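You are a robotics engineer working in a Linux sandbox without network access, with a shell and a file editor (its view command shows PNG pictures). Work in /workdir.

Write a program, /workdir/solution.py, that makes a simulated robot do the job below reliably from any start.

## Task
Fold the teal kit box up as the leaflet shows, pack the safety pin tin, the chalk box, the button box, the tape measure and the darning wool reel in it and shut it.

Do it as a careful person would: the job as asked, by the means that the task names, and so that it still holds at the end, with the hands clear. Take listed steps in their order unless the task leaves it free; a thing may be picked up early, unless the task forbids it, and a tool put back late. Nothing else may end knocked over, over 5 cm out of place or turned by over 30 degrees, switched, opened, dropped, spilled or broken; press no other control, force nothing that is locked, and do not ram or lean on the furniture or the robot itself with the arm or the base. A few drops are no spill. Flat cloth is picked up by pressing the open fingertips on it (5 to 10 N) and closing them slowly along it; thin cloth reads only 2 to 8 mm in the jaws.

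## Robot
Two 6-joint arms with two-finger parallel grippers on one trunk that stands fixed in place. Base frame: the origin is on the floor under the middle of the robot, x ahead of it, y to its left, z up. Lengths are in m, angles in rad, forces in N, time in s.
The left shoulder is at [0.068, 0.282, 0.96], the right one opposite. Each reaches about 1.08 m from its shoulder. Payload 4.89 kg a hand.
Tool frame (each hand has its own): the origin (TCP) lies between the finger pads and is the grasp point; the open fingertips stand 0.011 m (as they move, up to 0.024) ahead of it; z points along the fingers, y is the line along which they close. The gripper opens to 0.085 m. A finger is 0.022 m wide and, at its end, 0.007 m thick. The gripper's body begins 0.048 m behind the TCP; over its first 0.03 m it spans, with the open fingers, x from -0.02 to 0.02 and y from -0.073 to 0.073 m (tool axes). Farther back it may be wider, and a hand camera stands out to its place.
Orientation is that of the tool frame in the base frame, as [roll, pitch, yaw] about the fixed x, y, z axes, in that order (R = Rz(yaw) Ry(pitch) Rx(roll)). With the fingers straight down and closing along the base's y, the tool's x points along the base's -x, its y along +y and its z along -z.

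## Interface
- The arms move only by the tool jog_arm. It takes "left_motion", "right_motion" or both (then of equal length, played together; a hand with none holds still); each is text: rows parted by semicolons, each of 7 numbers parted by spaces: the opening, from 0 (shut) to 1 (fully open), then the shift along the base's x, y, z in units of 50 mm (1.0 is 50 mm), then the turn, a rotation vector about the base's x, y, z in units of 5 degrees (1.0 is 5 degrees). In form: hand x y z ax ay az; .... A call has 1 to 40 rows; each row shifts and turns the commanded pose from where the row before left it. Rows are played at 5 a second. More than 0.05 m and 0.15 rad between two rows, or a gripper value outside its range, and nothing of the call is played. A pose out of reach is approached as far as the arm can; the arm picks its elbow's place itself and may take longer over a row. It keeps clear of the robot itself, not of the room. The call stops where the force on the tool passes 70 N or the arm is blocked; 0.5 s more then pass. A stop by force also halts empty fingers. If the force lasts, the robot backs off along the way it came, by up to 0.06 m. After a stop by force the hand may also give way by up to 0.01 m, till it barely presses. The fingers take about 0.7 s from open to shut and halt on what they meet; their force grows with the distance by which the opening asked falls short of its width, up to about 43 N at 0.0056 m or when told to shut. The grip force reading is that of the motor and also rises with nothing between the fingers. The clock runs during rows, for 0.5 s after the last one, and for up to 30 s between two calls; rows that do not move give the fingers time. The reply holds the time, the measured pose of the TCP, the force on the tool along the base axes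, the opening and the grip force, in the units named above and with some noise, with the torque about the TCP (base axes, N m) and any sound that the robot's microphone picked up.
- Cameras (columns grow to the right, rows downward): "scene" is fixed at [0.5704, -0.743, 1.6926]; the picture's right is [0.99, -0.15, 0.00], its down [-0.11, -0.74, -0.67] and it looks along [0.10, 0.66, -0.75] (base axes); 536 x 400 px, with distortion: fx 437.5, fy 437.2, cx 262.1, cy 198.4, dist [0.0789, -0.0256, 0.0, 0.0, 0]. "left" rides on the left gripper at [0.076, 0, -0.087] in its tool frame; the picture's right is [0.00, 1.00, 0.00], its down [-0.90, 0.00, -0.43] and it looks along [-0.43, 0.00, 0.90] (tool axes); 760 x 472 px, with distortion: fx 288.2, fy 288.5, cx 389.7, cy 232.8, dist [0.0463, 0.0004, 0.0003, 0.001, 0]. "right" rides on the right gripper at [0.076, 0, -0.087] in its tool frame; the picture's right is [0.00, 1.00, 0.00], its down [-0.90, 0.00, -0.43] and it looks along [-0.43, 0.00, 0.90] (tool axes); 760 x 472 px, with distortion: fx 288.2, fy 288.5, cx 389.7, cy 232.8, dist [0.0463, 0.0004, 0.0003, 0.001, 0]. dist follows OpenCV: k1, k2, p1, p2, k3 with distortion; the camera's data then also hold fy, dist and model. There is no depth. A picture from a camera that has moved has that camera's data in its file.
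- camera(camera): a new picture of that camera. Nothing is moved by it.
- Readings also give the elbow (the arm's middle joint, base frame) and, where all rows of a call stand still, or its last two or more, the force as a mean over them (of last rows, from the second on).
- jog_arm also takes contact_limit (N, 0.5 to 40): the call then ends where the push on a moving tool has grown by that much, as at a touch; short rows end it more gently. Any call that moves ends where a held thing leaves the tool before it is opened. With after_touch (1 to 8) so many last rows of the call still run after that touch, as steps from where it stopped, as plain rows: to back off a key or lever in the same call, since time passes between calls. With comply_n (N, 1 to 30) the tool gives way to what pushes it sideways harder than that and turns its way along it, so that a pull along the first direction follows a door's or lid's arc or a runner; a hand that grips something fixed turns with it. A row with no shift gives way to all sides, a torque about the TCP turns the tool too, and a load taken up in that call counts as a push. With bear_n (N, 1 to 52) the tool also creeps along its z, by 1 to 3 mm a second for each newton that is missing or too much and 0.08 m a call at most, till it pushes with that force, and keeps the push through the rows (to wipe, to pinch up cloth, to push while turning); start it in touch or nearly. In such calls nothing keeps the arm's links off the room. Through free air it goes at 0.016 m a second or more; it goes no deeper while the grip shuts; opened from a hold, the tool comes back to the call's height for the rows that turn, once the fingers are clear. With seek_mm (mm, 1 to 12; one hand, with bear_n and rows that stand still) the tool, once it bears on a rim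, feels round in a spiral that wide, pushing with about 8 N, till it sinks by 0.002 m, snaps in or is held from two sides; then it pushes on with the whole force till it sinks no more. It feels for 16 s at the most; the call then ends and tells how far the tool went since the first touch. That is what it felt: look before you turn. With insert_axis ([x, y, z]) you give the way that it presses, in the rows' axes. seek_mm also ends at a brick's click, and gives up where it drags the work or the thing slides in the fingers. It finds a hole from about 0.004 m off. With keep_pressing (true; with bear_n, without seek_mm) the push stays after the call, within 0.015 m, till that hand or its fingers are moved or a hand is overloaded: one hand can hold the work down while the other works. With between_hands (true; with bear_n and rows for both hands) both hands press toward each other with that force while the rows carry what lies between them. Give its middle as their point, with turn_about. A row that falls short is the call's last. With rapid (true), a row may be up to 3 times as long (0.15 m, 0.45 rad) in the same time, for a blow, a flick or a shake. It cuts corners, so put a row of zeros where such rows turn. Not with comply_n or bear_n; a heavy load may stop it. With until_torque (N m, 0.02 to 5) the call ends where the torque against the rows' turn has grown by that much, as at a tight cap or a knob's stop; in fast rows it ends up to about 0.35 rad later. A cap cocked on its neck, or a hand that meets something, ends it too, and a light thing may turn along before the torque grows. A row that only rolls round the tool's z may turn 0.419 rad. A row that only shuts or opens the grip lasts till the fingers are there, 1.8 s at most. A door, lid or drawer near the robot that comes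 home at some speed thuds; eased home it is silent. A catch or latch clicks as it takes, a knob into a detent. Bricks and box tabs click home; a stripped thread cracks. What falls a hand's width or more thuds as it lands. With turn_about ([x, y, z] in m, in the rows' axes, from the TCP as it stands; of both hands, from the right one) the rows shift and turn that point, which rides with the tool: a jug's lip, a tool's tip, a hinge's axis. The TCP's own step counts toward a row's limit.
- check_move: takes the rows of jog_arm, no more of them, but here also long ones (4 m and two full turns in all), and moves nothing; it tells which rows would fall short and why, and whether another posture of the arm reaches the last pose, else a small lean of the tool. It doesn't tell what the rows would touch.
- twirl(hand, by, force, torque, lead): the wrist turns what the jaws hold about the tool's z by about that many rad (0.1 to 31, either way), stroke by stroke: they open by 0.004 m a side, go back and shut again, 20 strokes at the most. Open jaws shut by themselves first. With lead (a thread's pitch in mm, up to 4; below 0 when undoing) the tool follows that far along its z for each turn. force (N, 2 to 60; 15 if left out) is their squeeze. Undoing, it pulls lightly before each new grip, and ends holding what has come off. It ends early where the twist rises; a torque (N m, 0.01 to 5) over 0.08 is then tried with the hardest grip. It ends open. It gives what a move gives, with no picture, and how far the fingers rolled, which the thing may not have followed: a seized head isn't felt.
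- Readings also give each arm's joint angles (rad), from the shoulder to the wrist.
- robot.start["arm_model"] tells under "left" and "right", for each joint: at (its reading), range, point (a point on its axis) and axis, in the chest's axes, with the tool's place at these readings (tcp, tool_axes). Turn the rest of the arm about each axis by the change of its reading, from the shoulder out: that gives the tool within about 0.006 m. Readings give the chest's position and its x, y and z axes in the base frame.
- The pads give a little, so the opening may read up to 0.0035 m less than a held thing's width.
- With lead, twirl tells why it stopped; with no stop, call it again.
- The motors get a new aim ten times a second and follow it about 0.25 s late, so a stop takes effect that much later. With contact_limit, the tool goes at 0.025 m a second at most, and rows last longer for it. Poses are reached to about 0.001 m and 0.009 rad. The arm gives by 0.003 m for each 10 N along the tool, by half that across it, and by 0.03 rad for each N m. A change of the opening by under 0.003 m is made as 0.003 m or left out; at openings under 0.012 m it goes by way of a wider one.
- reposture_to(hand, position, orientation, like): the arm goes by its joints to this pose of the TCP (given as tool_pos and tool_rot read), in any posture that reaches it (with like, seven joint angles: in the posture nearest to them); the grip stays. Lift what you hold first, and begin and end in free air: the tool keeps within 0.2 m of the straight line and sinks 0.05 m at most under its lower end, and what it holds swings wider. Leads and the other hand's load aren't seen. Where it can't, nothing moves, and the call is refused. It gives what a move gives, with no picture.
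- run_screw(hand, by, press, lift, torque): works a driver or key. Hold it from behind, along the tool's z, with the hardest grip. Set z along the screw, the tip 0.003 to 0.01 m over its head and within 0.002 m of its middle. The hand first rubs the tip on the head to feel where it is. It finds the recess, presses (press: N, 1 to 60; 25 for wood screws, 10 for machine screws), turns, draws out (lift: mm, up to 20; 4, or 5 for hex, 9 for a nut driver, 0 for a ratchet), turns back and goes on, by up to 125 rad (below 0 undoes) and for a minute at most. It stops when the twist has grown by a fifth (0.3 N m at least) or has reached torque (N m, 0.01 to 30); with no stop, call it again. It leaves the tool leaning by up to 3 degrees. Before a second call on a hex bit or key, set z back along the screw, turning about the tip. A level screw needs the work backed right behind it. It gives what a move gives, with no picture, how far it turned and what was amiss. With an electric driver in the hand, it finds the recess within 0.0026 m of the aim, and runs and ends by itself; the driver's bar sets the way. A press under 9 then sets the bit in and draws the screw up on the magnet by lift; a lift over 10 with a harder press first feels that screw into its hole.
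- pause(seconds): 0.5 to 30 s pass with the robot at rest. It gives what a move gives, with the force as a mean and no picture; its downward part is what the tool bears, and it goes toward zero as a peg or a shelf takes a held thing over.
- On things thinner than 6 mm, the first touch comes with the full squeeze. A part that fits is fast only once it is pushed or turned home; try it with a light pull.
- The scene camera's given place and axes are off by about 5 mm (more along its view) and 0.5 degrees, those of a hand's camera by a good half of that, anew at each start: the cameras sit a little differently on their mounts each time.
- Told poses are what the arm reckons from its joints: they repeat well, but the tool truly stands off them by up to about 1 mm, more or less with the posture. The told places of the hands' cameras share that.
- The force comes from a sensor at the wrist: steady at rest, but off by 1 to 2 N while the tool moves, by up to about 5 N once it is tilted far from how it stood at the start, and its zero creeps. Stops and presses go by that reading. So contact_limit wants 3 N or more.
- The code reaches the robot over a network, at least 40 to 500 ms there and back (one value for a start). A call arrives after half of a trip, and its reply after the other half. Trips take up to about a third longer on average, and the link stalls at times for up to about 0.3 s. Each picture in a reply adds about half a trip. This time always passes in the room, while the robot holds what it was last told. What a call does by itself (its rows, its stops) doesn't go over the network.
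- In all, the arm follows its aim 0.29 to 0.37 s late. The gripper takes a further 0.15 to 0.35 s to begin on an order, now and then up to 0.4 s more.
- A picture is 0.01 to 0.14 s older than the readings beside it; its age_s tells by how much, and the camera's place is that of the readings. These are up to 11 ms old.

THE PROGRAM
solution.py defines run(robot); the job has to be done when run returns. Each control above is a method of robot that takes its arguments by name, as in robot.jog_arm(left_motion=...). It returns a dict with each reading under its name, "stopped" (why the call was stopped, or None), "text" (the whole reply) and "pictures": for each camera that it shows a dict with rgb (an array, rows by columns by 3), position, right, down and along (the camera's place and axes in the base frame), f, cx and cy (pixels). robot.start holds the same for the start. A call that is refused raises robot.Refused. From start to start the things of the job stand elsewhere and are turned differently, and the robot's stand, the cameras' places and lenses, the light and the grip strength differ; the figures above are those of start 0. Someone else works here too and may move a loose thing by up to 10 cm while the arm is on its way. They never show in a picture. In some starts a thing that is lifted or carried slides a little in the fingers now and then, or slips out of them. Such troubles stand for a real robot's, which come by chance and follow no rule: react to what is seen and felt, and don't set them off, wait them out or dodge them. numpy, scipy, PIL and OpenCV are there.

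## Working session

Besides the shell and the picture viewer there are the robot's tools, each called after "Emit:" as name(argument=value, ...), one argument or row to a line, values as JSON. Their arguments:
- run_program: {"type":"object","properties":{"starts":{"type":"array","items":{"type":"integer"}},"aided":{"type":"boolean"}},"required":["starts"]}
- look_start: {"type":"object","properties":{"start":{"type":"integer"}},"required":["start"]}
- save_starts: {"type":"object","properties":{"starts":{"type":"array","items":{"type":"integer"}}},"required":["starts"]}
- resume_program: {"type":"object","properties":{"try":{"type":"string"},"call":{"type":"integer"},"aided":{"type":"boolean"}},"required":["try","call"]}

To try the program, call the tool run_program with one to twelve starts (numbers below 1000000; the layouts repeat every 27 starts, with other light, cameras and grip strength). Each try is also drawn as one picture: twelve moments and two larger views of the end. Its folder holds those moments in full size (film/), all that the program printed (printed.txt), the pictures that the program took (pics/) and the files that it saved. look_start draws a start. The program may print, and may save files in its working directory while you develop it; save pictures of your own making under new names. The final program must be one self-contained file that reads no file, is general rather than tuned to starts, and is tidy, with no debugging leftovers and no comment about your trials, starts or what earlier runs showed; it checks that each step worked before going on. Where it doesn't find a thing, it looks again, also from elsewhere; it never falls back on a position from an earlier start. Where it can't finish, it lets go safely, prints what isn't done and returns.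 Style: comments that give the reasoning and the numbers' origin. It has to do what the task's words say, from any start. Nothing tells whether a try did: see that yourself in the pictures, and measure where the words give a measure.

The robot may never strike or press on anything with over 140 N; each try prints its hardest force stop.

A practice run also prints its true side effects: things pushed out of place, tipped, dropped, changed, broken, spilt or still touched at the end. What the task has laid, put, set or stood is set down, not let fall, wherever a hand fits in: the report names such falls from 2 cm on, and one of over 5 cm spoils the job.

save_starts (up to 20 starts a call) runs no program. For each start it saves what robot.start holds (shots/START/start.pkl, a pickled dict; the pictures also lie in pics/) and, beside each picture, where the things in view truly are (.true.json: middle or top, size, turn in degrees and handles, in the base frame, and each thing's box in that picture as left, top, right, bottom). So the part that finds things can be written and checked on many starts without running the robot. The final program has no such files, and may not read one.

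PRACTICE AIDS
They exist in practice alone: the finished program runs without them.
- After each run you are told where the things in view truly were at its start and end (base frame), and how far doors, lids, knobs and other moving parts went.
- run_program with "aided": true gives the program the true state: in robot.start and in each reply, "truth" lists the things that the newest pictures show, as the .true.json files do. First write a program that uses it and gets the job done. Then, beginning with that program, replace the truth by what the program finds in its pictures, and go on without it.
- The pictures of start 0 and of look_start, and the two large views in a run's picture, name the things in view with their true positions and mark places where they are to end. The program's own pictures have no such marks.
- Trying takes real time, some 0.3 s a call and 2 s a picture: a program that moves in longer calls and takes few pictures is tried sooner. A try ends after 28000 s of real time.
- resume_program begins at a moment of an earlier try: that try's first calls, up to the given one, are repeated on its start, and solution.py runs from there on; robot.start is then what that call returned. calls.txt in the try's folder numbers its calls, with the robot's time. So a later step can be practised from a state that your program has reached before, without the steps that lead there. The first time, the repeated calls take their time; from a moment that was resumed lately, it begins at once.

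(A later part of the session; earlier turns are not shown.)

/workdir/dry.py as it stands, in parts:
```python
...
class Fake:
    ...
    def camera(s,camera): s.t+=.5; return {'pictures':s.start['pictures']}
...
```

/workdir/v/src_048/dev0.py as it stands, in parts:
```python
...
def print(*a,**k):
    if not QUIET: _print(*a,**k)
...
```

View /workdir/runs/055_start326/film.png

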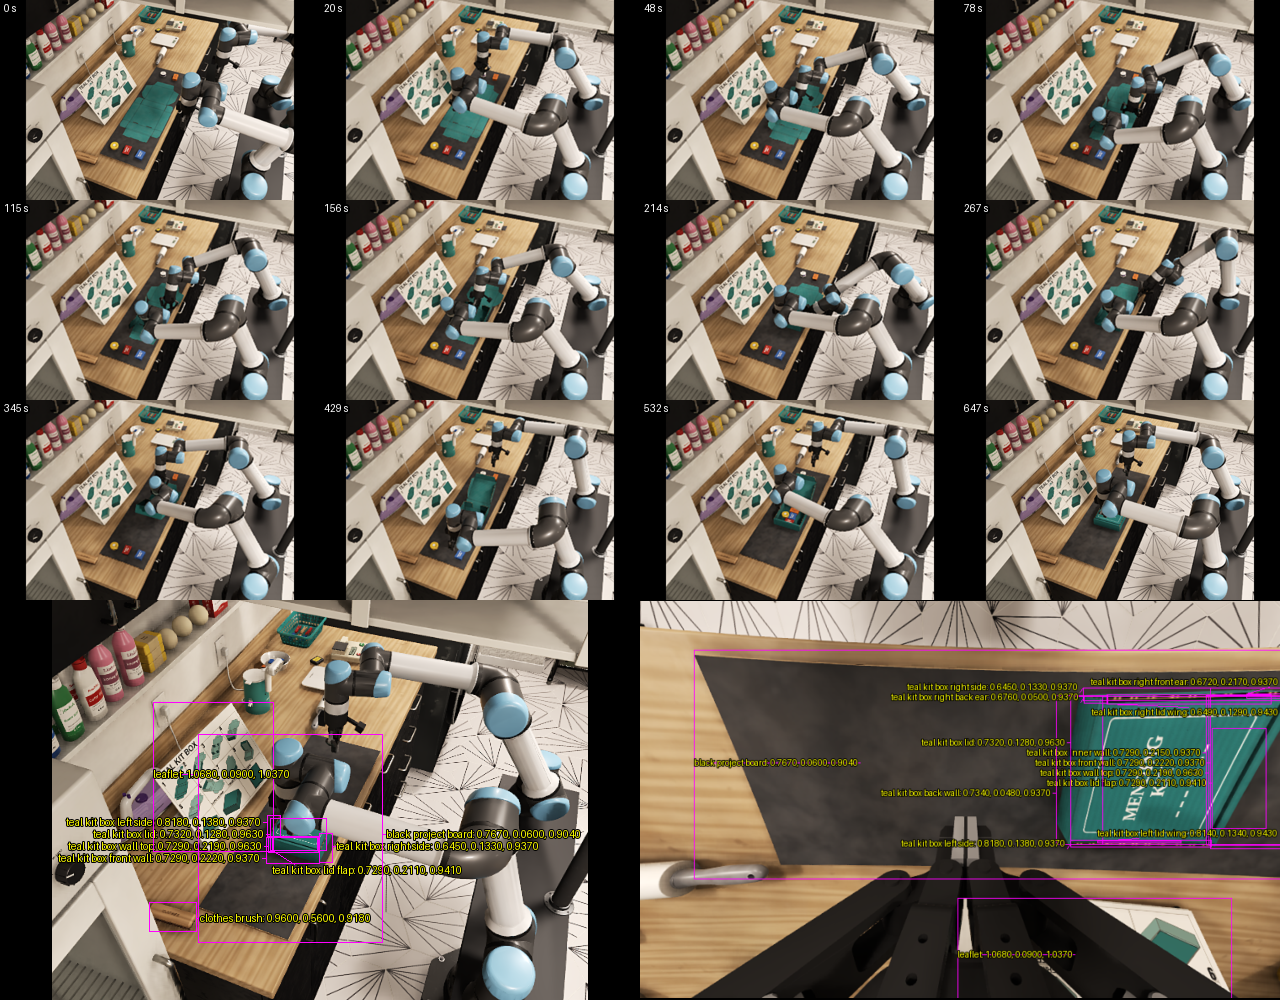

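```bash
cd /workdir && head -5 runs/055_start326/calls.txt; for s in 326 327 333 346 344 332 334 338 341 342 348 349; do echo -n "$s: "; wc -l < runs/055_start$s/calls.txt; done; python3 - <<'E'
import re
def seq(s):
    L=[l.split() for l in open(f'/workdir/runs/055_start{s}/calls.txt')]
    return L
for s in (326,327,333,346,344,332,334,338,341,342,348,349):
    L=seq(s)
    out=''
    for l in L:
        t=' '.join(l)
        out+= 'j' if 'jog_arm' in t else 'C' if 'camera' in t else 'p' if 'pause' in t else '.' if 'check_move' in t else '?'
    print(s,out)
E
cat lg.py; cat rp.py
```

```text
1 0.1 s camera
2 0.3 s camera
3 0.5 s camera
4 7.1 s jog_arm
5 9.4 s jog_arm
326: 346
327: 332
333: 330
346: 339
344: 373
332: 357
334: 330
338: 379
341: 332
342: 378
348: 330
349: 332
326 CCCjjjjCCjCCjCCjjjCCjjjjjjjjpjjCCjjjjjjjjjjpjjCCjjjpjjjpjjCCjjjpjjjpjjCCjjjjjjjjjjjjjjpjjjpjjjjCCjpjjjjjjjjjjjjjjjjjpjjCCjjjjjjjjjjpjjjjjjjjjjpjjjjpjjjjCCjjCC.jC.jC...jjjjCjjCjjjj.jC.jC.jC.jC........................jjjjCjjCjjjj.jC.jCj.jC.jC...jjjjCjjCjjjjj.jC.jC.jC.jC...jjjjCjjCjjjj.jC.jCj.jC.jC...jjjjCjjCjjjjj.jC.jCjCjCCjjjjjjjpjCCjjjjjjpjpjCC
327 CCCjjjjCCjCCjCCjjjCCjjjjjjjjpjjCCjjjjjjjjjjjpjjCCjjjpjjjpjjCCjjjpjjjpjjCCjjjjjjjjjjjjjjjjpjjjjCCjpjjjjjjjjjjjjjjjjjpjjCCjjjjjjjjjjpjjjjjjjjpjjjjpjjjjCCjjCC.jC.jC...jjjjCjjCjjjj.jC.jC.jC.jC........................jjjjCjjCjjjj.jC.jCj.jC.jC...jjjjCjjCjjjjj.jC.jC.jC.jC...jjjjCjjCjjjj.jC.jCj.jC.jC...jjjjCjjCjjjjj.jC.jCjCjCCjjjjjjpjpjCC
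333 CCCjjjjCCjCCjCCjjjCCjjjjjjjjjpjjCCjjjjjjjjjjjpjjCCjjjpjjjpjjCCjjjpjjjpjjCCjjjjjjjjjjjjjjpjjjjCCjpjjjjjjjjjjjjjjjjjpjjCCjjjjjjjjjpjjjjjjjjpjjjjpjjjjCCjjCC.jC.jC...jjjjCjjCjjjj.jC.jC.jC.jC........................jjjjCjjCjjjj.jC.jCj.jC.jC...jjjjCjjCjjjjj.jC.jC.jC.jC...jjjjCjjCjjjj.jC.jCj.jC.jC...jjjjCjjCjjjjj.jC.jCjCjCCjjjjjjpjpjCC
346 CCCjjjjCCjCCjCCjjjCCjjjjjjjjjpjjCCjjjjjjjjjjjjpjjCCjjjpjjjpjjCCjjjpjjjjpjjCCjjjjjjjjjjjjjjjpjjjjCCjpjjjjjjjjjjjjjjjjjpjjCCjjjjjjjjjjpjjjjjjjjjpjjjjpjjjjCCjjCC.jC.jC.jC...jjjjCjjCjjjj.jC.jC.jC.jC........................jjjjCjjCjjjj.jC.jCj.jC.jC...jjjjCjjCjjjjj.jC.jC.jC.jC...jjjjCjjCjjjj.jC..jCj.jC.jC...jjjjCjjCjjjjj.jC.jCjCjCCjjjjjjpjpjCC
344 CCCjjjjCCjCCjCCjjjCCjjjjjjjjpjjCCjjjjjjjjjjjpjjCCjjjpjjjjpjjCCjjjjpjjjpjjCCjjjjjjjjjjjjjjjpjjjjCCjpjjjjjjjjjjjjjjjjjjpjjCCjjjjjjjjjjjjjjjjpjjCCjjjjjjjjpjjjjjjjjpjjjjpjjjjCCjjCC.jC.jC...jjjjCjjCjjjj.jC.jC.jC.jC........................jjjjCjjCjjjj.jC.jCj.jC.jC...jjjjCjjCjjjjj.jC.jC.jC.jC...jjjjCjjCjjjj.jC.jCj.jC.jC...jjjjCjpjjCC.jC.jC...jjjjCjjCjjjjj.jC.jCjCjCCjjjjjjpjpjCC
332 CCCjjjjCCjCCjCCjjjCCjjjjjjjjjpjjCCjjjjjjjjjjjpjjCCjjjpjjjpjjCCjjjpjjjpjjCCjjjjjjjjjjjjjjpjjjjCCjpjjjjjjjjjjjjjjjjpjjCCjjjjjjjjjjpjjjjjjjjjpjjjjpjjjjCCjjCC.jC.jC...jjjjCjjCjjjj.jC.jC.jC.jC........................jjjjCjjCjjjj.jC.jCj.jC.jC...jjjjCjjCjjjjj.jC.jC.jC.jC...jjjjCjjpjjCCjjCCj.jC.jC...jjjjCjjCjjjj.jC.jCj.jC.jC...jjjjCjjCjjjjj.jC.jCjCjCCjjjjjjpjpjCC
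334 CCCjjjjCCjCCjCCjjjCCjjjjjjjjpjjCCjjjjjjjjjjjpjjCCjjjpjjjpjjCCjjjpjjjpjjCCjjjjjjjjjjjjjpjjjjCCjpjjjjjjjjjjjjjjjjjpjjCCjjjjjjjjjjpjjjjjjjjjpjjjjpjjjjCCjjCC.jC.jC...jjjjCjjCjjjj.jC.jC.jC.jC........................jjjjCjjCjjjj.jC.jCj.jC.jC...jjjjCjjCjjjjj.jC.jC.jC.jC...jjjjCjjCjjjj.jC.jCj.jC.jC...jjjjCjjCjjjjj.jC.jCjCjCCjjjjjjpjpjCC
338 CCCjjjjCCjCCjCCjjjCCjjjjjjjjjpjjCCjjjjjjjjjjpjjCCjjjpjjjpjjCCjjjpjjjjpjjCCjjjjjjjjjjjjjpjjjpjjjjCCjpjjjjjjjjjjjjjjjjjpjjCCjjjjjjjjjjpjjjjjjjjjpjjjjpjjjjCCjjCC.jC.jC...jjjjCjjCjjjj.jC.jC.jC.jC........................jjjjCjjCjjjj.jC.jCj.jC.jC...jjjjCjjpjjCC.jC.jC...jjjjCjjpjjCC.jC.jC...jjjjCjjCjjjjj.jC..jC.jC.jC...jjjjCjjCjjjj.jC..jCj.jC.jC...jjjjCjjCjjjjj.jC.jCjCjCCjjjjjjpjpjCC
341 CCCjjjjCCjCCjCCjjjCCjjjjjjjjjpjjCCjjjjjjjjjjjpjjCCjjjpjjjpjjCCjjjjpjjjpjjCCjjjjjjjjjjjjjjpjjjjCCjpjjjjjjjjjjjjjjjjjpjjCCjjjjjjjjjpjjjjjjjjjpjjjjpjjjjCCjjCC.jC.jC...jjjjCjjCjjjj.jC.jC.jC.jC........................jjjjCjjCjjjj.jC.jCj.jC.jC...jjjjCjjCjjjjj.jC.jC.jC.jC...jjjjCjjCjjjj.jC.jCj.jC.jC...jjjjCjjCjjjjj.jC.jCjCjCCjjjjjjpjpjCC
342 CCCjjjjCCjCCjCCjjjCCjjjjjjjjjpjjCCjjjjjjjjjjjpjjCCjjjpjjjpjjCCjjjpjjjjpjjCCjjjjjjjjjjjjjjjpjjjjCCjpjjjjjjjjjjjjjjjjjpjjCCjjjjjjjjjpjjjjjjjjpjjjjpjjjjCCjjCC.jC.jC...jjjjCjjCjjjj.jC.jC.jC.jC...........................jjjjCjjCCjjjj.jC.jC........................jjjjCjjCjjjj.jC.jCj.jC.jC...jjjjCjjCjjjjj.jC.jC.jC.jC...jjjjCjjCjjjj.jC.jCj.jC.jC...jjjjCjjCjjjjj.jC.jCjCjCCjjjjjjpjpjCC
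348 CCCjjjjCCjCCjCCjjjCCjjjjjjjjjpjjCCjjjjjjjjjjpjjCCjjjpjjjpjjCCjjjpjjjpjjCCjjjjjjjjjjjjjjjpjjjjCCjpjjjjjjjjjjjjjjjjpjjCCjjjjjjjjjpjjjjjjjjjpjjjjpjjjjCCjjCC.jC.jC...jjjjCjjCjjjj.jC.jC.jC.jC........................jjjjCjjCjjjj.jC.jCj.jC.jC...jjjjCjjCjjjjj.jC.jC.jC.jC...jjjjCjjCjjjj.jC.jCj.jC.jC...jjjjCjjCjjjjj.jC.jCjCjCCjjjjjjpjpjCC
349 CCCjjjjCCjCCjCCjjjCCjjjjjjjjpjjCCjjjjjjjjjjjpjjCCjjjpjjjjpjjCCjjjpjjjpjjCCjjjjjjjjjjjjjjpjjjjCCjpjjjjjjjjjjjjjjjjjpjjCCjjjjjjjjjjpjjjjjjjjjpjjjjpjjjjCCjjCC.jC.jC...jjjjCjjCjjjj.jC.jC.jC.jC........................jjjjCjjCjjjj.jC.jCj.jC.jC...jjjjCjjCjjjjj.jC.jC.jC.jC...jjjjCjjCjjjj.jC.jCj.jC.jC...jjjjCjjCjjjjj.jC.jCjCjCCjjjjjjpjpjCC
import pickle,sys,numpy as np
np.set_printoptions(precision=0,suppress=True,linewidth=170)
L=pickle.load(open(f'/workdir/runs/{sys.argv[1]}/log.pkl','rb')); lo=int(sys.argv[2]); hi=int(sys.argv[3])
cmd={h:np.array(L[0][2][h+'_tool_pos'],float) for h in ('left','right')}
f=lambda a:'('+','.join('%.0f'%x for x in a)+')'
for i,(n,k,r) in enumerate(L):
    if n!='jog_arm': continue
    s=''
    for h in cmd:
        if h+'_motion' in k:
            rows=np.array([[float(x) for x in w.split()] for w in k[h+'_motion'].split(';')]); cmd[h]=cmd[h]+rows[:,1:4].sum(0)*.05
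            s+=' %s%d g%.0f/%.1f %.0fN'%(h[0].upper(),len(rows),rows[-1,0]*85,r[h+'_width']*1000,r[h+'_finger_force'])
        else: s+=' '+h[0]
        e=np.array(r[h+'_tool_pos'])-cmd[h]; F=np.array(r[h+'_contact_force'])
        if r['stopped'] or (np.linalg.norm(F)<1.5 and np.linalg.norm(e)>.003): cmd[h]=cmd[h]+e; e=e*0
        s+=' e%s F%s'%(f(e*1000),f(F))
    ex=[l[:90] for l in r['text'].split('\n') if not l.startswith(('left_','right_','chest','time')) and 'joints allow' not in l]
    if lo<=i<=hi: print(i,'t%.0f'%r['time'],s,ex or '')
"""replay(run, n): the job object of that run just before call n+1; views rebuilt with the current source."""
import pickle,glob,os,sys
def replay(run,n):
    cache='/workdir/v/rp_%s_%d.pkl'%(run,n)
    L=pickle.load(open('/workdir/runs/%s/log.pkl'%run,'rb'))
    if not os.path.exists(cache):
        G={}; exec(open('/workdir/runs/%s/solution.py'%run).read(),G)
        class Stop(BaseException): pass
        class R:
            start=L[0][2]; Refused=KeyError
            def __getattr__(s,k):
                def f(**kw): raise Stop
                return f
        jobs=[]; init=G['Station'].__init__
        def ini(s,r): init(s,r); jobs.append(s)
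        G['Station'].__init__=ini
        try: G['dev'](G['Tape'](R(),run,n))
        except Stop: pass
        j=jobs[0]
        pickle.dump(dict(errors=j.errors,box=(j.box.origin,j.box.yaw,j.box.angles),lies={i.name:(l.middle,l.axes) for i,l in getattr(j,'lies',{}).items()}),open(cache,'wb'))
    return L,pickle.load(open(cache,'rb'))
exec(''.join(open(f).read() for f in sorted(glob.glob('/workdir/src/[a-c]*_*.py'))))
np.set_printoptions(precision=1,suppress=True,linewidth=170)
def vw(L,S,i):
    c=L[i][1]['camera']; return View(c,L[i][2]['pictures'][c],S['errors'][c])
def tr(L,i,name):
    return next((t for t in L[i][2].get('truth',[]) if t['name']==name),None)
```

```bash
cd /workdir && tail -36 runs/055_start326/calls.txt; ls runs/055_start326/pics | grep png | tail -10; python3 - <<'E'
import glob,cv2,numpy as np
fs=sorted(glob.glob('/workdir/runs/055_start326/pics/*.png'))[-7:-1]
print(fs)
ims=[cv2.imread(f) for f in fs]
for im,f in zip(ims,fs): cv2.putText(im,f.split('/')[-1],(5,20),0,0.7,(0,255,255),2)
cv2.imwrite('/workdir/v/m326.png',np.vstack([np.hstack(ims[i:i+2]) for i in (0,2,4)]))
E
```

```text
311 565.0 s jog_arm
312 570.7 s jog_arm
313 570.8 s check_move
314 574.1 s jog_arm
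315 574.3 s camera
316 574.6 s check_move
317 576.4 s jog_arm
318 576.5 s camera
319 578.5 s jog_arm
320 578.6 s camera
321 581.1 s jog_arm
322 581.2 s camera
323 581.5 s camera
324 589.5 s jog_arm
325 594.8 s jog_arm
326 596.0 s jog_arm
327 599.5 s jog_arm
328 601.6 s jog_arm
329 605.1 s jog_arm
330 606.9 s jog_arm
331 609.5 s pause
332 613.0 s jog_arm
333 613.2 s camera
334 613.4 s camera
335 618.7 s jog_arm
336 623.8 s jog_arm
337 625.0 s jog_arm
338 628.5 s jog_arm
339 630.6 s jog_arm
340 634.2 s jog_arm
341 637.8 s pause
342 640.1 s jog_arm
343 642.7 s pause
344 646.3 s jog_arm
345 646.4 s camera
346 646.6 s camera
347_right.png
356_left.png
359_left.png
361_left.png
363_left.png
364_right.png
375_left.png
376_right.png
388_left.png
389_right.png
['/workdir/runs/055_start326/pics/361_left.png', '/workdir/runs/055_start326/pics/363_left.png', '/workdir/runs/055_start326/pics/364_right.png', '/workdir/runs/055_start326/pics/375_left.png', '/workdir/runs/055_start326/pics/376_right.png', '/workdir/runs/055_start326/pics/388_left.png']
```

View /workdir/v/m326.png

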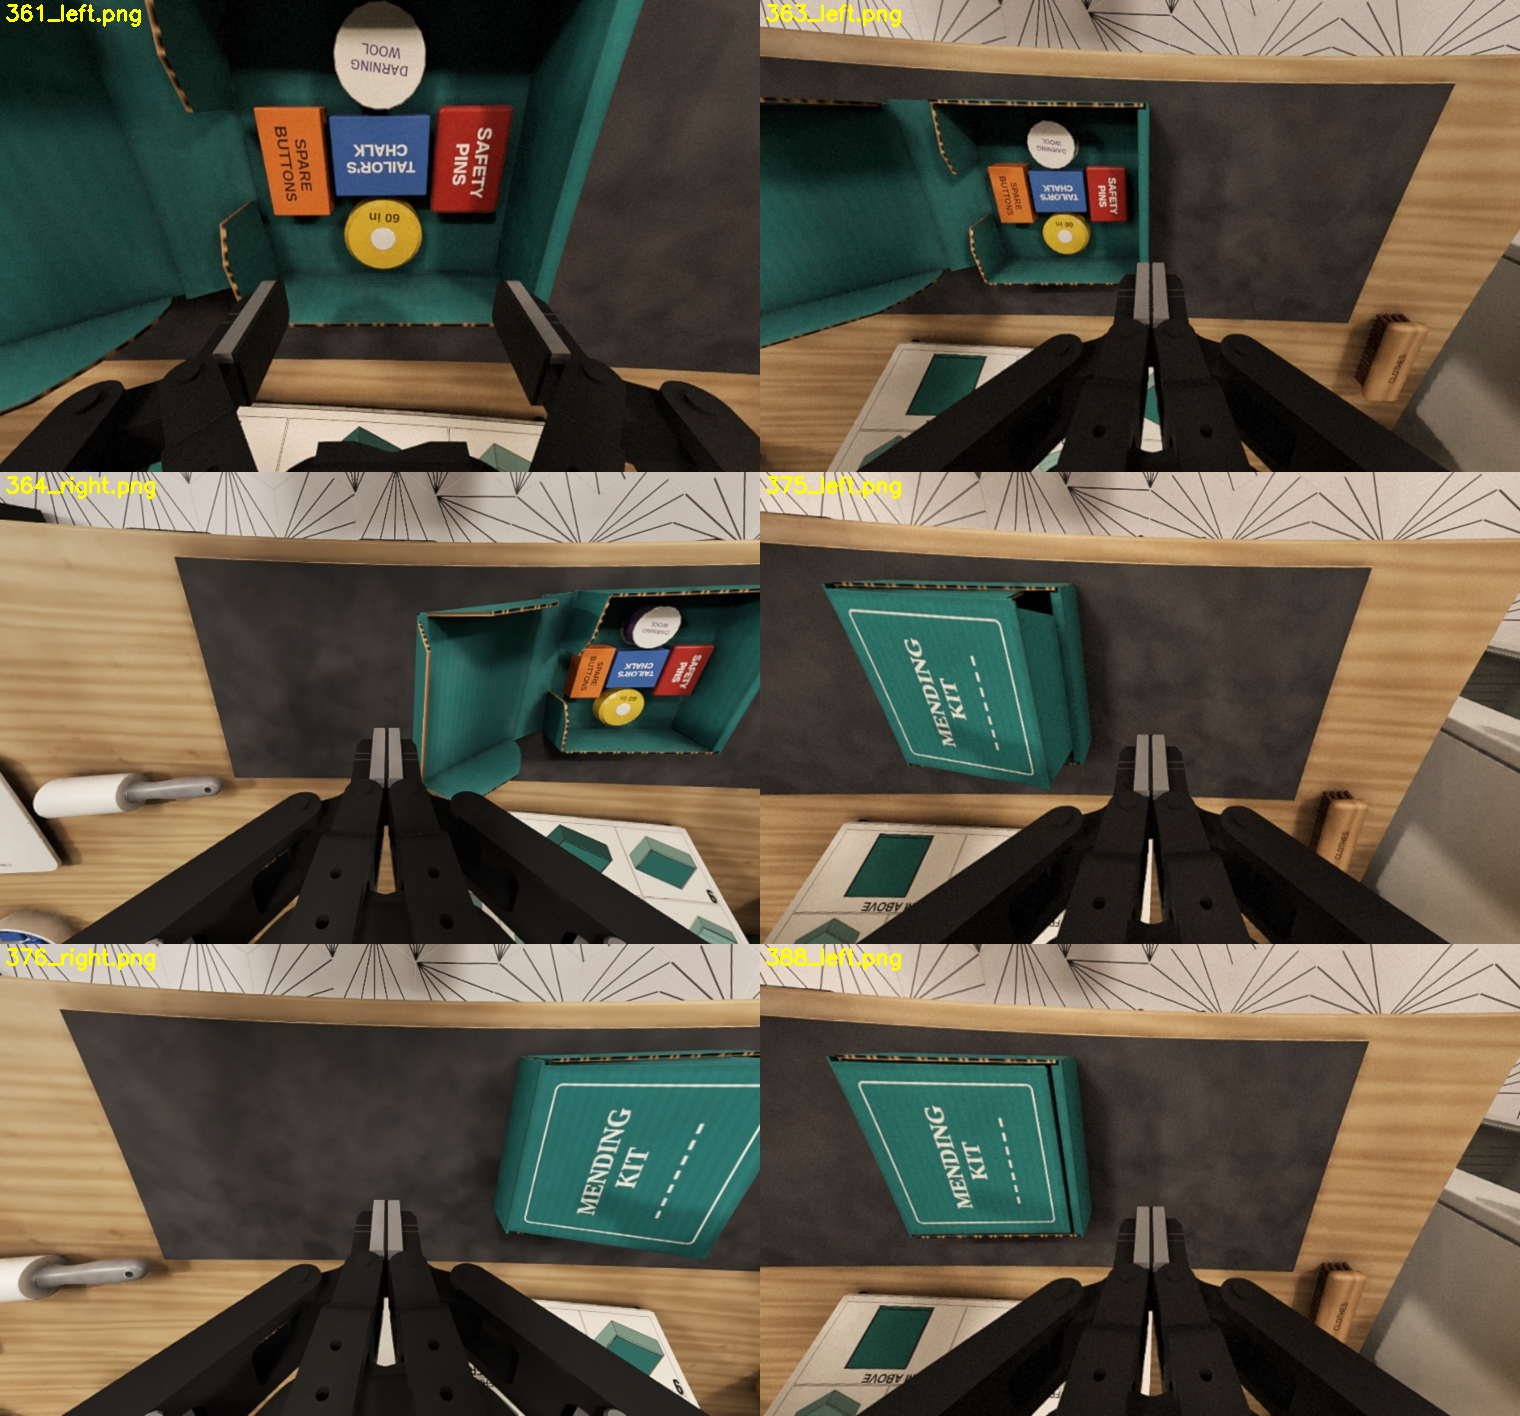

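```bash
cd /workdir && cat mk.sh src/dev0.py src/dev.py
cat > solution.py <<'E'
import numpy as np
def show(r):
    for t in r.get("truth", []):
        if "kit box" in t["name"] or "tin" in t["name"]:
            print({k: (np.round(v, 4).tolist() if isinstance(v, (list, float)) else v) for k, v in t.items() if k not in ("box", "boxes", "size")})
def run(robot):
    print(robot.start["text"])
    for c in ("left", "right", "scene"):
        r = robot.camera(camera=c)
    show(r)
E
```

```text
#!/bin/bash
# usage: mk.sh [devfile]
cd /workdir
if [ -n "$1" ]; then cat src/[a-c]*_*.py src/dev0.py "$1" > solution.py; else cat src/[a-d]*_*.py > solution.py; fi
python3 -m py_compile solution.py

# ---- dev helpers
np.set_printoptions(precision=4,suppress=True,linewidth=160)
SHORT={'far side':'left side','near side':'right side','ridge':'wall top','flap':'lid flap','far wing':'left lid wing','near wing':'right lid wing'}
def tname(n): return 'teal kit box '+SHORT.get(n,n.replace('far','left').replace('near','right'))
def show(job,h,tag=''):
    a=job.arms; m=a.measured(h)
    print(tag,h[0],'t%.0f'%a.state['time'],np.round(job.box.local(m.tip)*1000,1),'e',np.round((m.tip-a.aim[h].tip)*1000,1),'F',a.force(h),'w',a.width(h))
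def recent(robot,n=3):
    th={}
    for nm,k,r in [e for e in robot.log[-n:] if e[0]=='camera']:
        for t in r.get('truth',[]): th[t['name']]=t
    return th
def compare(job,tag,names=None):
    th=recent(job.robot); b=th.get('teal kit box'); B=job.box
    s='c%d t%.0f %s (%.0f,%.0f,%.1f)'%(job.robot.i,job.arms.state['time'],tag,*B.origin[:2]*1000,B.yaw)
    if b: s+=' err(%.1f,%.1f,%.1f)'%(*((B.origin-b['centre'])[:2]*1000),(B.yaw-b['yaw'])%360-180)
    for n in names or []: s+=' %s %.0f/%s'%(''.join(w[0] for w in n.split()),B.angles[n],'%.0f'%th[tname(n)]['now'] if tname(n) in th else '?')
    print(s)
DEV=True
import pickle, os
class Tape:
    """Records calls; replays the first n calls of an earlier try."""
    def __init__(s,robot,run=None,n=0):
        s.r=robot; s.Refused=robot.Refused; s.n=n; s.i=0
        if run:
            s.log=pickle.load(open('/workdir/runs/%s/log.pkl'%run,'rb'))[:n+1]
        else: s.log=[('start',{},robot.start)]
        s.start=s.log[0][2]
        global QUIET; QUIET=n>0
    def __getattr__(s,name):
        def f(**kw):
            global QUIET
            s.i+=1
            if s.i<=s.n:
                nm,k,rep=s.log[s.i]
                if nm!=name or k!=kw: _print('REPLAY MISMATCH at',s.i,nm,name)
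                if s.i==s.n: QUIET=False
                return rep
            rep=getattr(s.r,name)(**kw); s.log.append((name,kw,rep)); return rep
        return f
    def mark(s,tag): print('== call',s.i,tag)
    def save(s): pickle.dump(s.log,open('log.pkl','wb'))
QUIET=False
_print=print
def print(*a,**k):
    if not QUIET: _print(*a,**k)
def run(robot):
    res=()
    for r,n in RESUME:
        if abs(pickle.load(open('/workdir/runs/%s/log.pkl'%r,'rb'))[n][2].get('time',-1)-robot.start.get('time',-5))<0.3: res=(r,n)
    if RESUME and not res: res=RESUME[0]; _print('NO RESUME MATCH',robot.start.get('time'))
    t=Tape(robot,*res)
    try: dev(t)
    finally: t.mark('end'); t.save()
def angs(job,keys):
    th={t['name']:t for t in job.arms.state.get('truth',[])}
    return ' '.join('%s=%.0f'%(''.join(w[0] for w in nm.split()[3:]),t['now']) for nm,t in th.items() if 'now' in t and any(k in nm for k in keys))
def stepwise(job,keys,when):
    a=job.arms; go=a.go
    def f(left=None,right=None,**o):
        if not when(job.robot.i): return go(left,right,**o)
        if left and right: r=go(left,right,**o); print('c%d both'%job.robot.i,angs(job,keys),'w%.1f'%(a.width(LEFT)*1000)); return r
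        h=LEFT if left else RIGHT
        for w in left or right:
            r=go(**{h:[w]},**o); m=a.measured(h)
            print('c%d'%job.robot.i,h[0],np.round(job.box.local(m.tip)*1000).astype(int),'F',np.round(a.force(h)).astype(int),'w%.1f'%(a.width(h)*1000),angs(job,keys))
        return r
    a.go=f
def guarded(f):
    def g(robot):
        try: f(robot)
        except Failed as e: print('FAILED c%d'%robot.i,str(e)[:150])
    return g
RESUME=[]
def itruth(job,item):
    t=recent(job.robot,6).get(item.name)
    return t and (np.array(t['centre']),t.get('yaw'))
class Dev(Packing):
    seen=[]
    def place_box(self,views,scans=None,loose=()):
        ok=super().place_box(views,scans,loose)
        if scans or not ok: compare(self,'%d/%d'%agreement(views,self.box)+('' if ok else ' NOFIT'),list({**(scans or {}),**dict.fromkeys(loose)}))
        return ok
    def sight(self,hand,item):
        ok=super().sight(hand,item); t=itruth(self,item); s='c%d %s %s'%(self.robot.i,hand[0],item.name[:5])
        if ok:
            l=self.lies[item]; s+=' %s m%.0f t%.0f'%(np.round(self.box.local(l.middle)*1000).astype(int),l.misfit*100,l.tilt)
            if t: s+=' e%s'%np.round((l.middle-t[0])*1000).astype(int)
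        if not ok or l.misfit>.06 or l.tilt>3 or self.over_floor(l) or self.seen.count(item): print(s if ok else s+' NOT SEEN')
        self.seen.append(item); return ok
    def fetch(self,*a,**k):
        try: r=super().fetch(*a,**k)
        except Slipped as e: print('SLIP c%d'%self.robot.i,str(e)[:40]); raise
        if not r: print('fetch false c%d'%self.robot.i)
        return r
@guarded
def dev(robot):
    j=Dev(robot); a=j.arms
    j.survey()
    j.draw_near()
    j.fold_side(1); j.fold_side(-1); j.fold_ears(-1); j.fold_ears(1); robot.mark('ears')
    j.fold_front(); print('clicks',a.clicks)
    j.raise_back_wall(); j.fold_tucks(); robot.mark('open')
    j.pack(); robot.mark('packed')
    j.shut()
```

Emit:
resume_program(
  try="055_start326",
  call=328,
  aided=true,
)

```text
start 326: the program ran to its end; ended at 602 s after 3 calls; force stops 0; side effects: kit box lid is still touched; kit box flap is still touched; picture: runs/056_start326/film.png
truly, at the start (base frame, m): teal kit box middle [0.765, 0.132, 0.91], turned 180.0 degrees; safety pin tin middle [0.765, 0.425, 0.918], turned -86.0 degrees; teal kit box inside top [0.765, 0.13, 0.912], turned 180.0 degrees; chalk box middle [0.68, 0.425, 0.917], turned -93.0 degrees; button box middle [0.72, -0.305, 0.918], turned -85.0 degrees; tape measure middle [0.85, 0.425, 0.918], turned -90.0 degrees; darning wool reel middle [0.82, -0.305, 0.919], turned -90.0 degrees; teal kit box right front ear middle [0.652, 0.244, 0.91], turned to -0.0 degrees (shut 90.0, open 0.0); teal kit box right side middle [0.652, 0.132, 0.91], turned to -0.0 degrees (shut 90.0, open 0.0); teal kit box right lid wing middle [0.662, -0.093, 0.91], turned to 0.0 degrees (shut 90.0, open 0.0); teal kit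 box right back ear middle [0.652, 0.019, 0.91], turned to 0.0 degrees (shut 90.0, open 0.0); teal kit box inner wall middle [0.765, 0.304, 0.91], turned to -0.0 degrees (shut 90.0, open 0.0); teal kit box wall top middle [0.765, 0.275, 0.91], turned to -0.0 degrees (shut 90.0, open 0.0); teal kit box front wall middle [0.765, 0.245, 0.91], turned to -0.0 degrees (shut 90.0, open 0.0)
truly, at the end (base frame, m): teal kit box middle [0.731, 0.135, 0.91], turned -178.0 degrees; safety pin tin middle [0.73, 0.18, 0.921], turned 2.0 degrees; teal kit box lid flap middle [0.729, 0.206, 0.985], turned to 104.4 degrees (shut 90.0, open 0.0); teal kit box wall top middle [0.729, 0.218, 0.963], turned to 92.6 degrees (shut 90.0, open 0.0); teal kit box back wall middle [0.734, 0.049, 0.937], turned to 90.5 degrees (shut 90.0, open 0.0); teal kit box front wall middle [0.729, 0.222, 0.937], turned to 89.5 degrees (shut 90.0, open 0.0); teal kit box lid middle [0.731, 0.127, 0.986], turned to 73.9 degrees (shut 90.0, open 0.0); teal kit box inner wall middle [0.729, 0.215, 0.937], turned to 86.7 degrees (shut 90.0, open 0.0); teal kit box right back ear middle [0.676, 0.05, 0.937], turned to 90.0 degrees (shut 90.0, open 0.0); black project board middle [0.767, 0.06, 0.904], turned -90.0 degrees; teal kit box left lid wing middle [0.814, 0.139, 0.967], turned to 87.8 degrees (shut 90.0, open 0.0); teal kit box right lid wing middle [0.648, 0.134, 0.967], turned to 87.8 degrees (shut 90.0, open 0.0); teal kit box left side middle [0.818, 0.137, 0.937], turned to 89.5 degrees (shut 90.0, open 0.0); teal kit box right side middle [0.644, 0.133, 0.937], turned to 89.5 degrees (shut 90.0, open 0.0); leaflet middle [1.068, 0.09, 1.037], turned -94.0 degrees; clothes brush middle [0.96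, 0.56, 0.918], turned -176.0 degrees
truly, parts that move: teal kit box right front ear turns from 90 (shut) to 0 (open) degrees: -0 at the start, -52.8 to 146.8 on the way, 89.6 at the end; teal kit box right side turns from 90 (shut) to 0 (open) degrees: -0 at the start, -0 to 153.3 on the way, 89.5 at the end; teal kit box right lid wing turns from 90 (shut) to 0 (open) degrees: 0 at the start, 0 to 147.5 on the way, 87.8 at the end; teal kit box right back ear turns from 90 (shut) to 0 (open) degrees: 0 at the start, -52.7 to 145.3 on the way, 90 at the end; teal kit box inner wall turns from 90 (shut) to 0 (open) degrees: -0 at the start, -0 to 109.4 on the way, 86.7 at the end; teal kit box wall top turns from 90 (shut) to 0 (open) degrees: -0 at the start, -0 to 97.8 on the way, 92.6 at the end; teal kit box front wall turns from 90 (shut) to 0 (open) degrees: -0 at the start, -0 to 90.8 on the way, 89.5 at the end; teal kit box lid turns from 90 (shut) to 0 (open) degrees: 0 at the start, -0.1 to 73.9 on the way, 73.9 at the end
 axes: [[1.0, 0.0, 0.0001], [0.0, 1.0, 0.0], [-0.0001, 0.0, 1.0]]
{'name': 'teal kit box', 'centre': [0.731, 0.135, 0.91], 'yaw': -178.0, 'tilt': 0, 'foot_top_z': [0.909, 0.912]}
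{'name': 'safety pin tin', 'centre': [0.73, 0.18, 0.921], 'yaw': 2.0, 'tilt': 0, 'foot_top_z': [0.912, 0.93]}
{'name': 'teal kit box lid flap', 'centre': [0.729, 0.206, 0.985], 'handles': [[0.729, 0.207, 0.97]], 'moves': 'turns', 'axis': [-1.0, -0.03, 0.0], 'pivot': [0.729, 0.206, 1.007], 'now': 104.4, 'shut_open': [90.0, 0.0]}
{'name': 'teal kit box wall top', 'centre': [0.729, 0.218, 0.963], 'moves': 'turns', 'axis': [1.0, 0.03, 0.0], 'pivot': [0.729, 0.222, 0.963], 'now': 92.6, 'shut_open': [90.0, 0.0]}
{'name': 'teal kit box back wall', 'centre': [0.734, 0.049, 0.937], 'moves': 'turns', 'axis': [-1.0, -0.03, 0.0], 'pivot': [0.734, 0.048, 0.91], 'now': 90.5, 'shut_open': [90.0, 0.0]}
{'name': 'teal kit box front wall', 'centre': [0.729, 0.222, 0.937], 'moves': 'turns', 'axis': [1.0, 0.03, 0.0], 'pivot': [0.729, 0.222, 0.91], 'now': 89.5, 'shut_open': [90.0, 0.0]}
{'name': 'teal kit box lid', 'centre': [0.731, 0.127, 0.986], 'moves': 'turns', 'axis': [-1.0, -0.03, 0.0], 'pivot': [0.734, 0.049, 0.963], 'now': 73.9, 'shut_open': [90.0, 0.0]}
{'name': 'teal kit box inner wall', 'centre': [0.729, 0.215, 0.937], 'handles': [[0.729, 0.214, 0.919]], 'moves': 'turns', 'axis': [1.0, 0.03, 0.0], 'pivot': [0.729, 0.215, 0.963], 'now': 86.7, 'shut_open': [90.0, 0.0]}
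{'name': 'teal kit box right back ear', 'centre': [0.676, 0.05, 0.937], 'handles': [[0.699, 0.051, 0.933]], 'moves': 'turns', 'axis': [-0.01, 0.0, 1.0], 'pivot': [0.647, 0.049, 0.938], 'now': 90.0, 'shut_open': [90.0, 0.0]}
{'name': 'teal kit box left lid wing', 'centre': [0.814, 0.139, 0.967], 'handles': [[0.814, 0.155, 0.954]], 'moves': 'turns', 'axis': [-0.03, 0.96, 0.27], 'pivot': [0.813, 0.13, 0.986], 'now': 87.8, 'shut_open': [90.0, 0.0]}
{'name': 'teal kit box right lid wing', 'centre': [0.648, 0.134, 0.967], 'handles': [[0.647, 0.15, 0.954]], 'moves': 'turns', 'axis': [0.03, -0.96, -0.27], 'pivot': [0.649, 0.125, 0.986], 'now': 87.8, 'shut_open': [90.0, 0.0]}
{'name': 'teal kit box left side', 'centre': [0.818, 0.137, 0.937], 'moves': 'turns', 'axis': [0.03, -1.0, 0.0], 'pivot': [0.818, 0.137, 0.91], 'now': 89.5, 'shut_open': [90.0, 0.0]}
{'name': 'teal kit box right side', 'centre': [0.644, 0.133, 0.937], 'moves': 'turns', 'axis': [-0.03, 1.0, 0.0], 'pivot': [0.645, 0.133, 0.91], 'now': 89.5, 'shut_open': [90.0, 0.0]}
```

```bash
cd /workdir && cp v/solution_final_c.py solution.py && head -22 runs/056_start326/printed.txt | cut -c1-200; ls runs/056_start326/pics; python3 - <<'E'
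import glob,cv2,numpy as np
fs=[f for f in sorted(glob.glob('/workdir/runs/056_start326/pics/*.png')) if 'scene' not in f][-2:]
ims=[cv2.imread(f) for f in fs]
cv2.imwrite('/workdir/v/m326b.png',np.hstack(ims))
E
```

```text
time: 601.6
left_tool_pos: [0.7296, 0.2228, 0.993]
left_tool_rot: [-3.14, 0.211, 1.601]
left_contact_force: [-0.7, 1.7, 1.3]
left_ft_torque: [0.09, 0.01, -0.03]
left_width: 0.0
left_finger_force: 17.1
left_joint angles: [0.019, 0.475, 0.0, 1.377, 1.862, 1.36, -1.52]
left_elbow: [0.254, 0.4091, 1.3381]
right_tool_pos: [0.7334, 0.0754, 0.9663]
right_tool_rot: [2.531, 0.003, -3.114]
right_contact_force: [0.5, -2.6, 1.9]
right_ft_torque: [0.3, 0.12, 0.04]
right_width: 0.0865
right_finger_force: 1.0
right_joint angles: [0.309, 0.737, 0.0, 1.173, 2.103, 0.986, 0.337]
right_elbow: [0.33, -0.327, 1.2749]
left joints allow a turn about the tool's z of: [1.396, -4.538]
right joints allow a turn about the tool's z of: [2.618, -3.316]
chest position: [-0.0002, 0.0, 0.9601]
chest axes: [[1.0, 0.0, 0.0001], [0.0, 1.0, 0.0], [-0.0001, 0.0, 1.0]]
{'name': 'teal kit box', 'centre': [0.731, 0.135, 0.91], 'yaw': -178.0, 'tilt': 0, 'foot_top_z': [0.909, 0.912]}
372_left.json
372_left.png
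373_right.json
373_right.png
374_scene.json
374_scene.png
```

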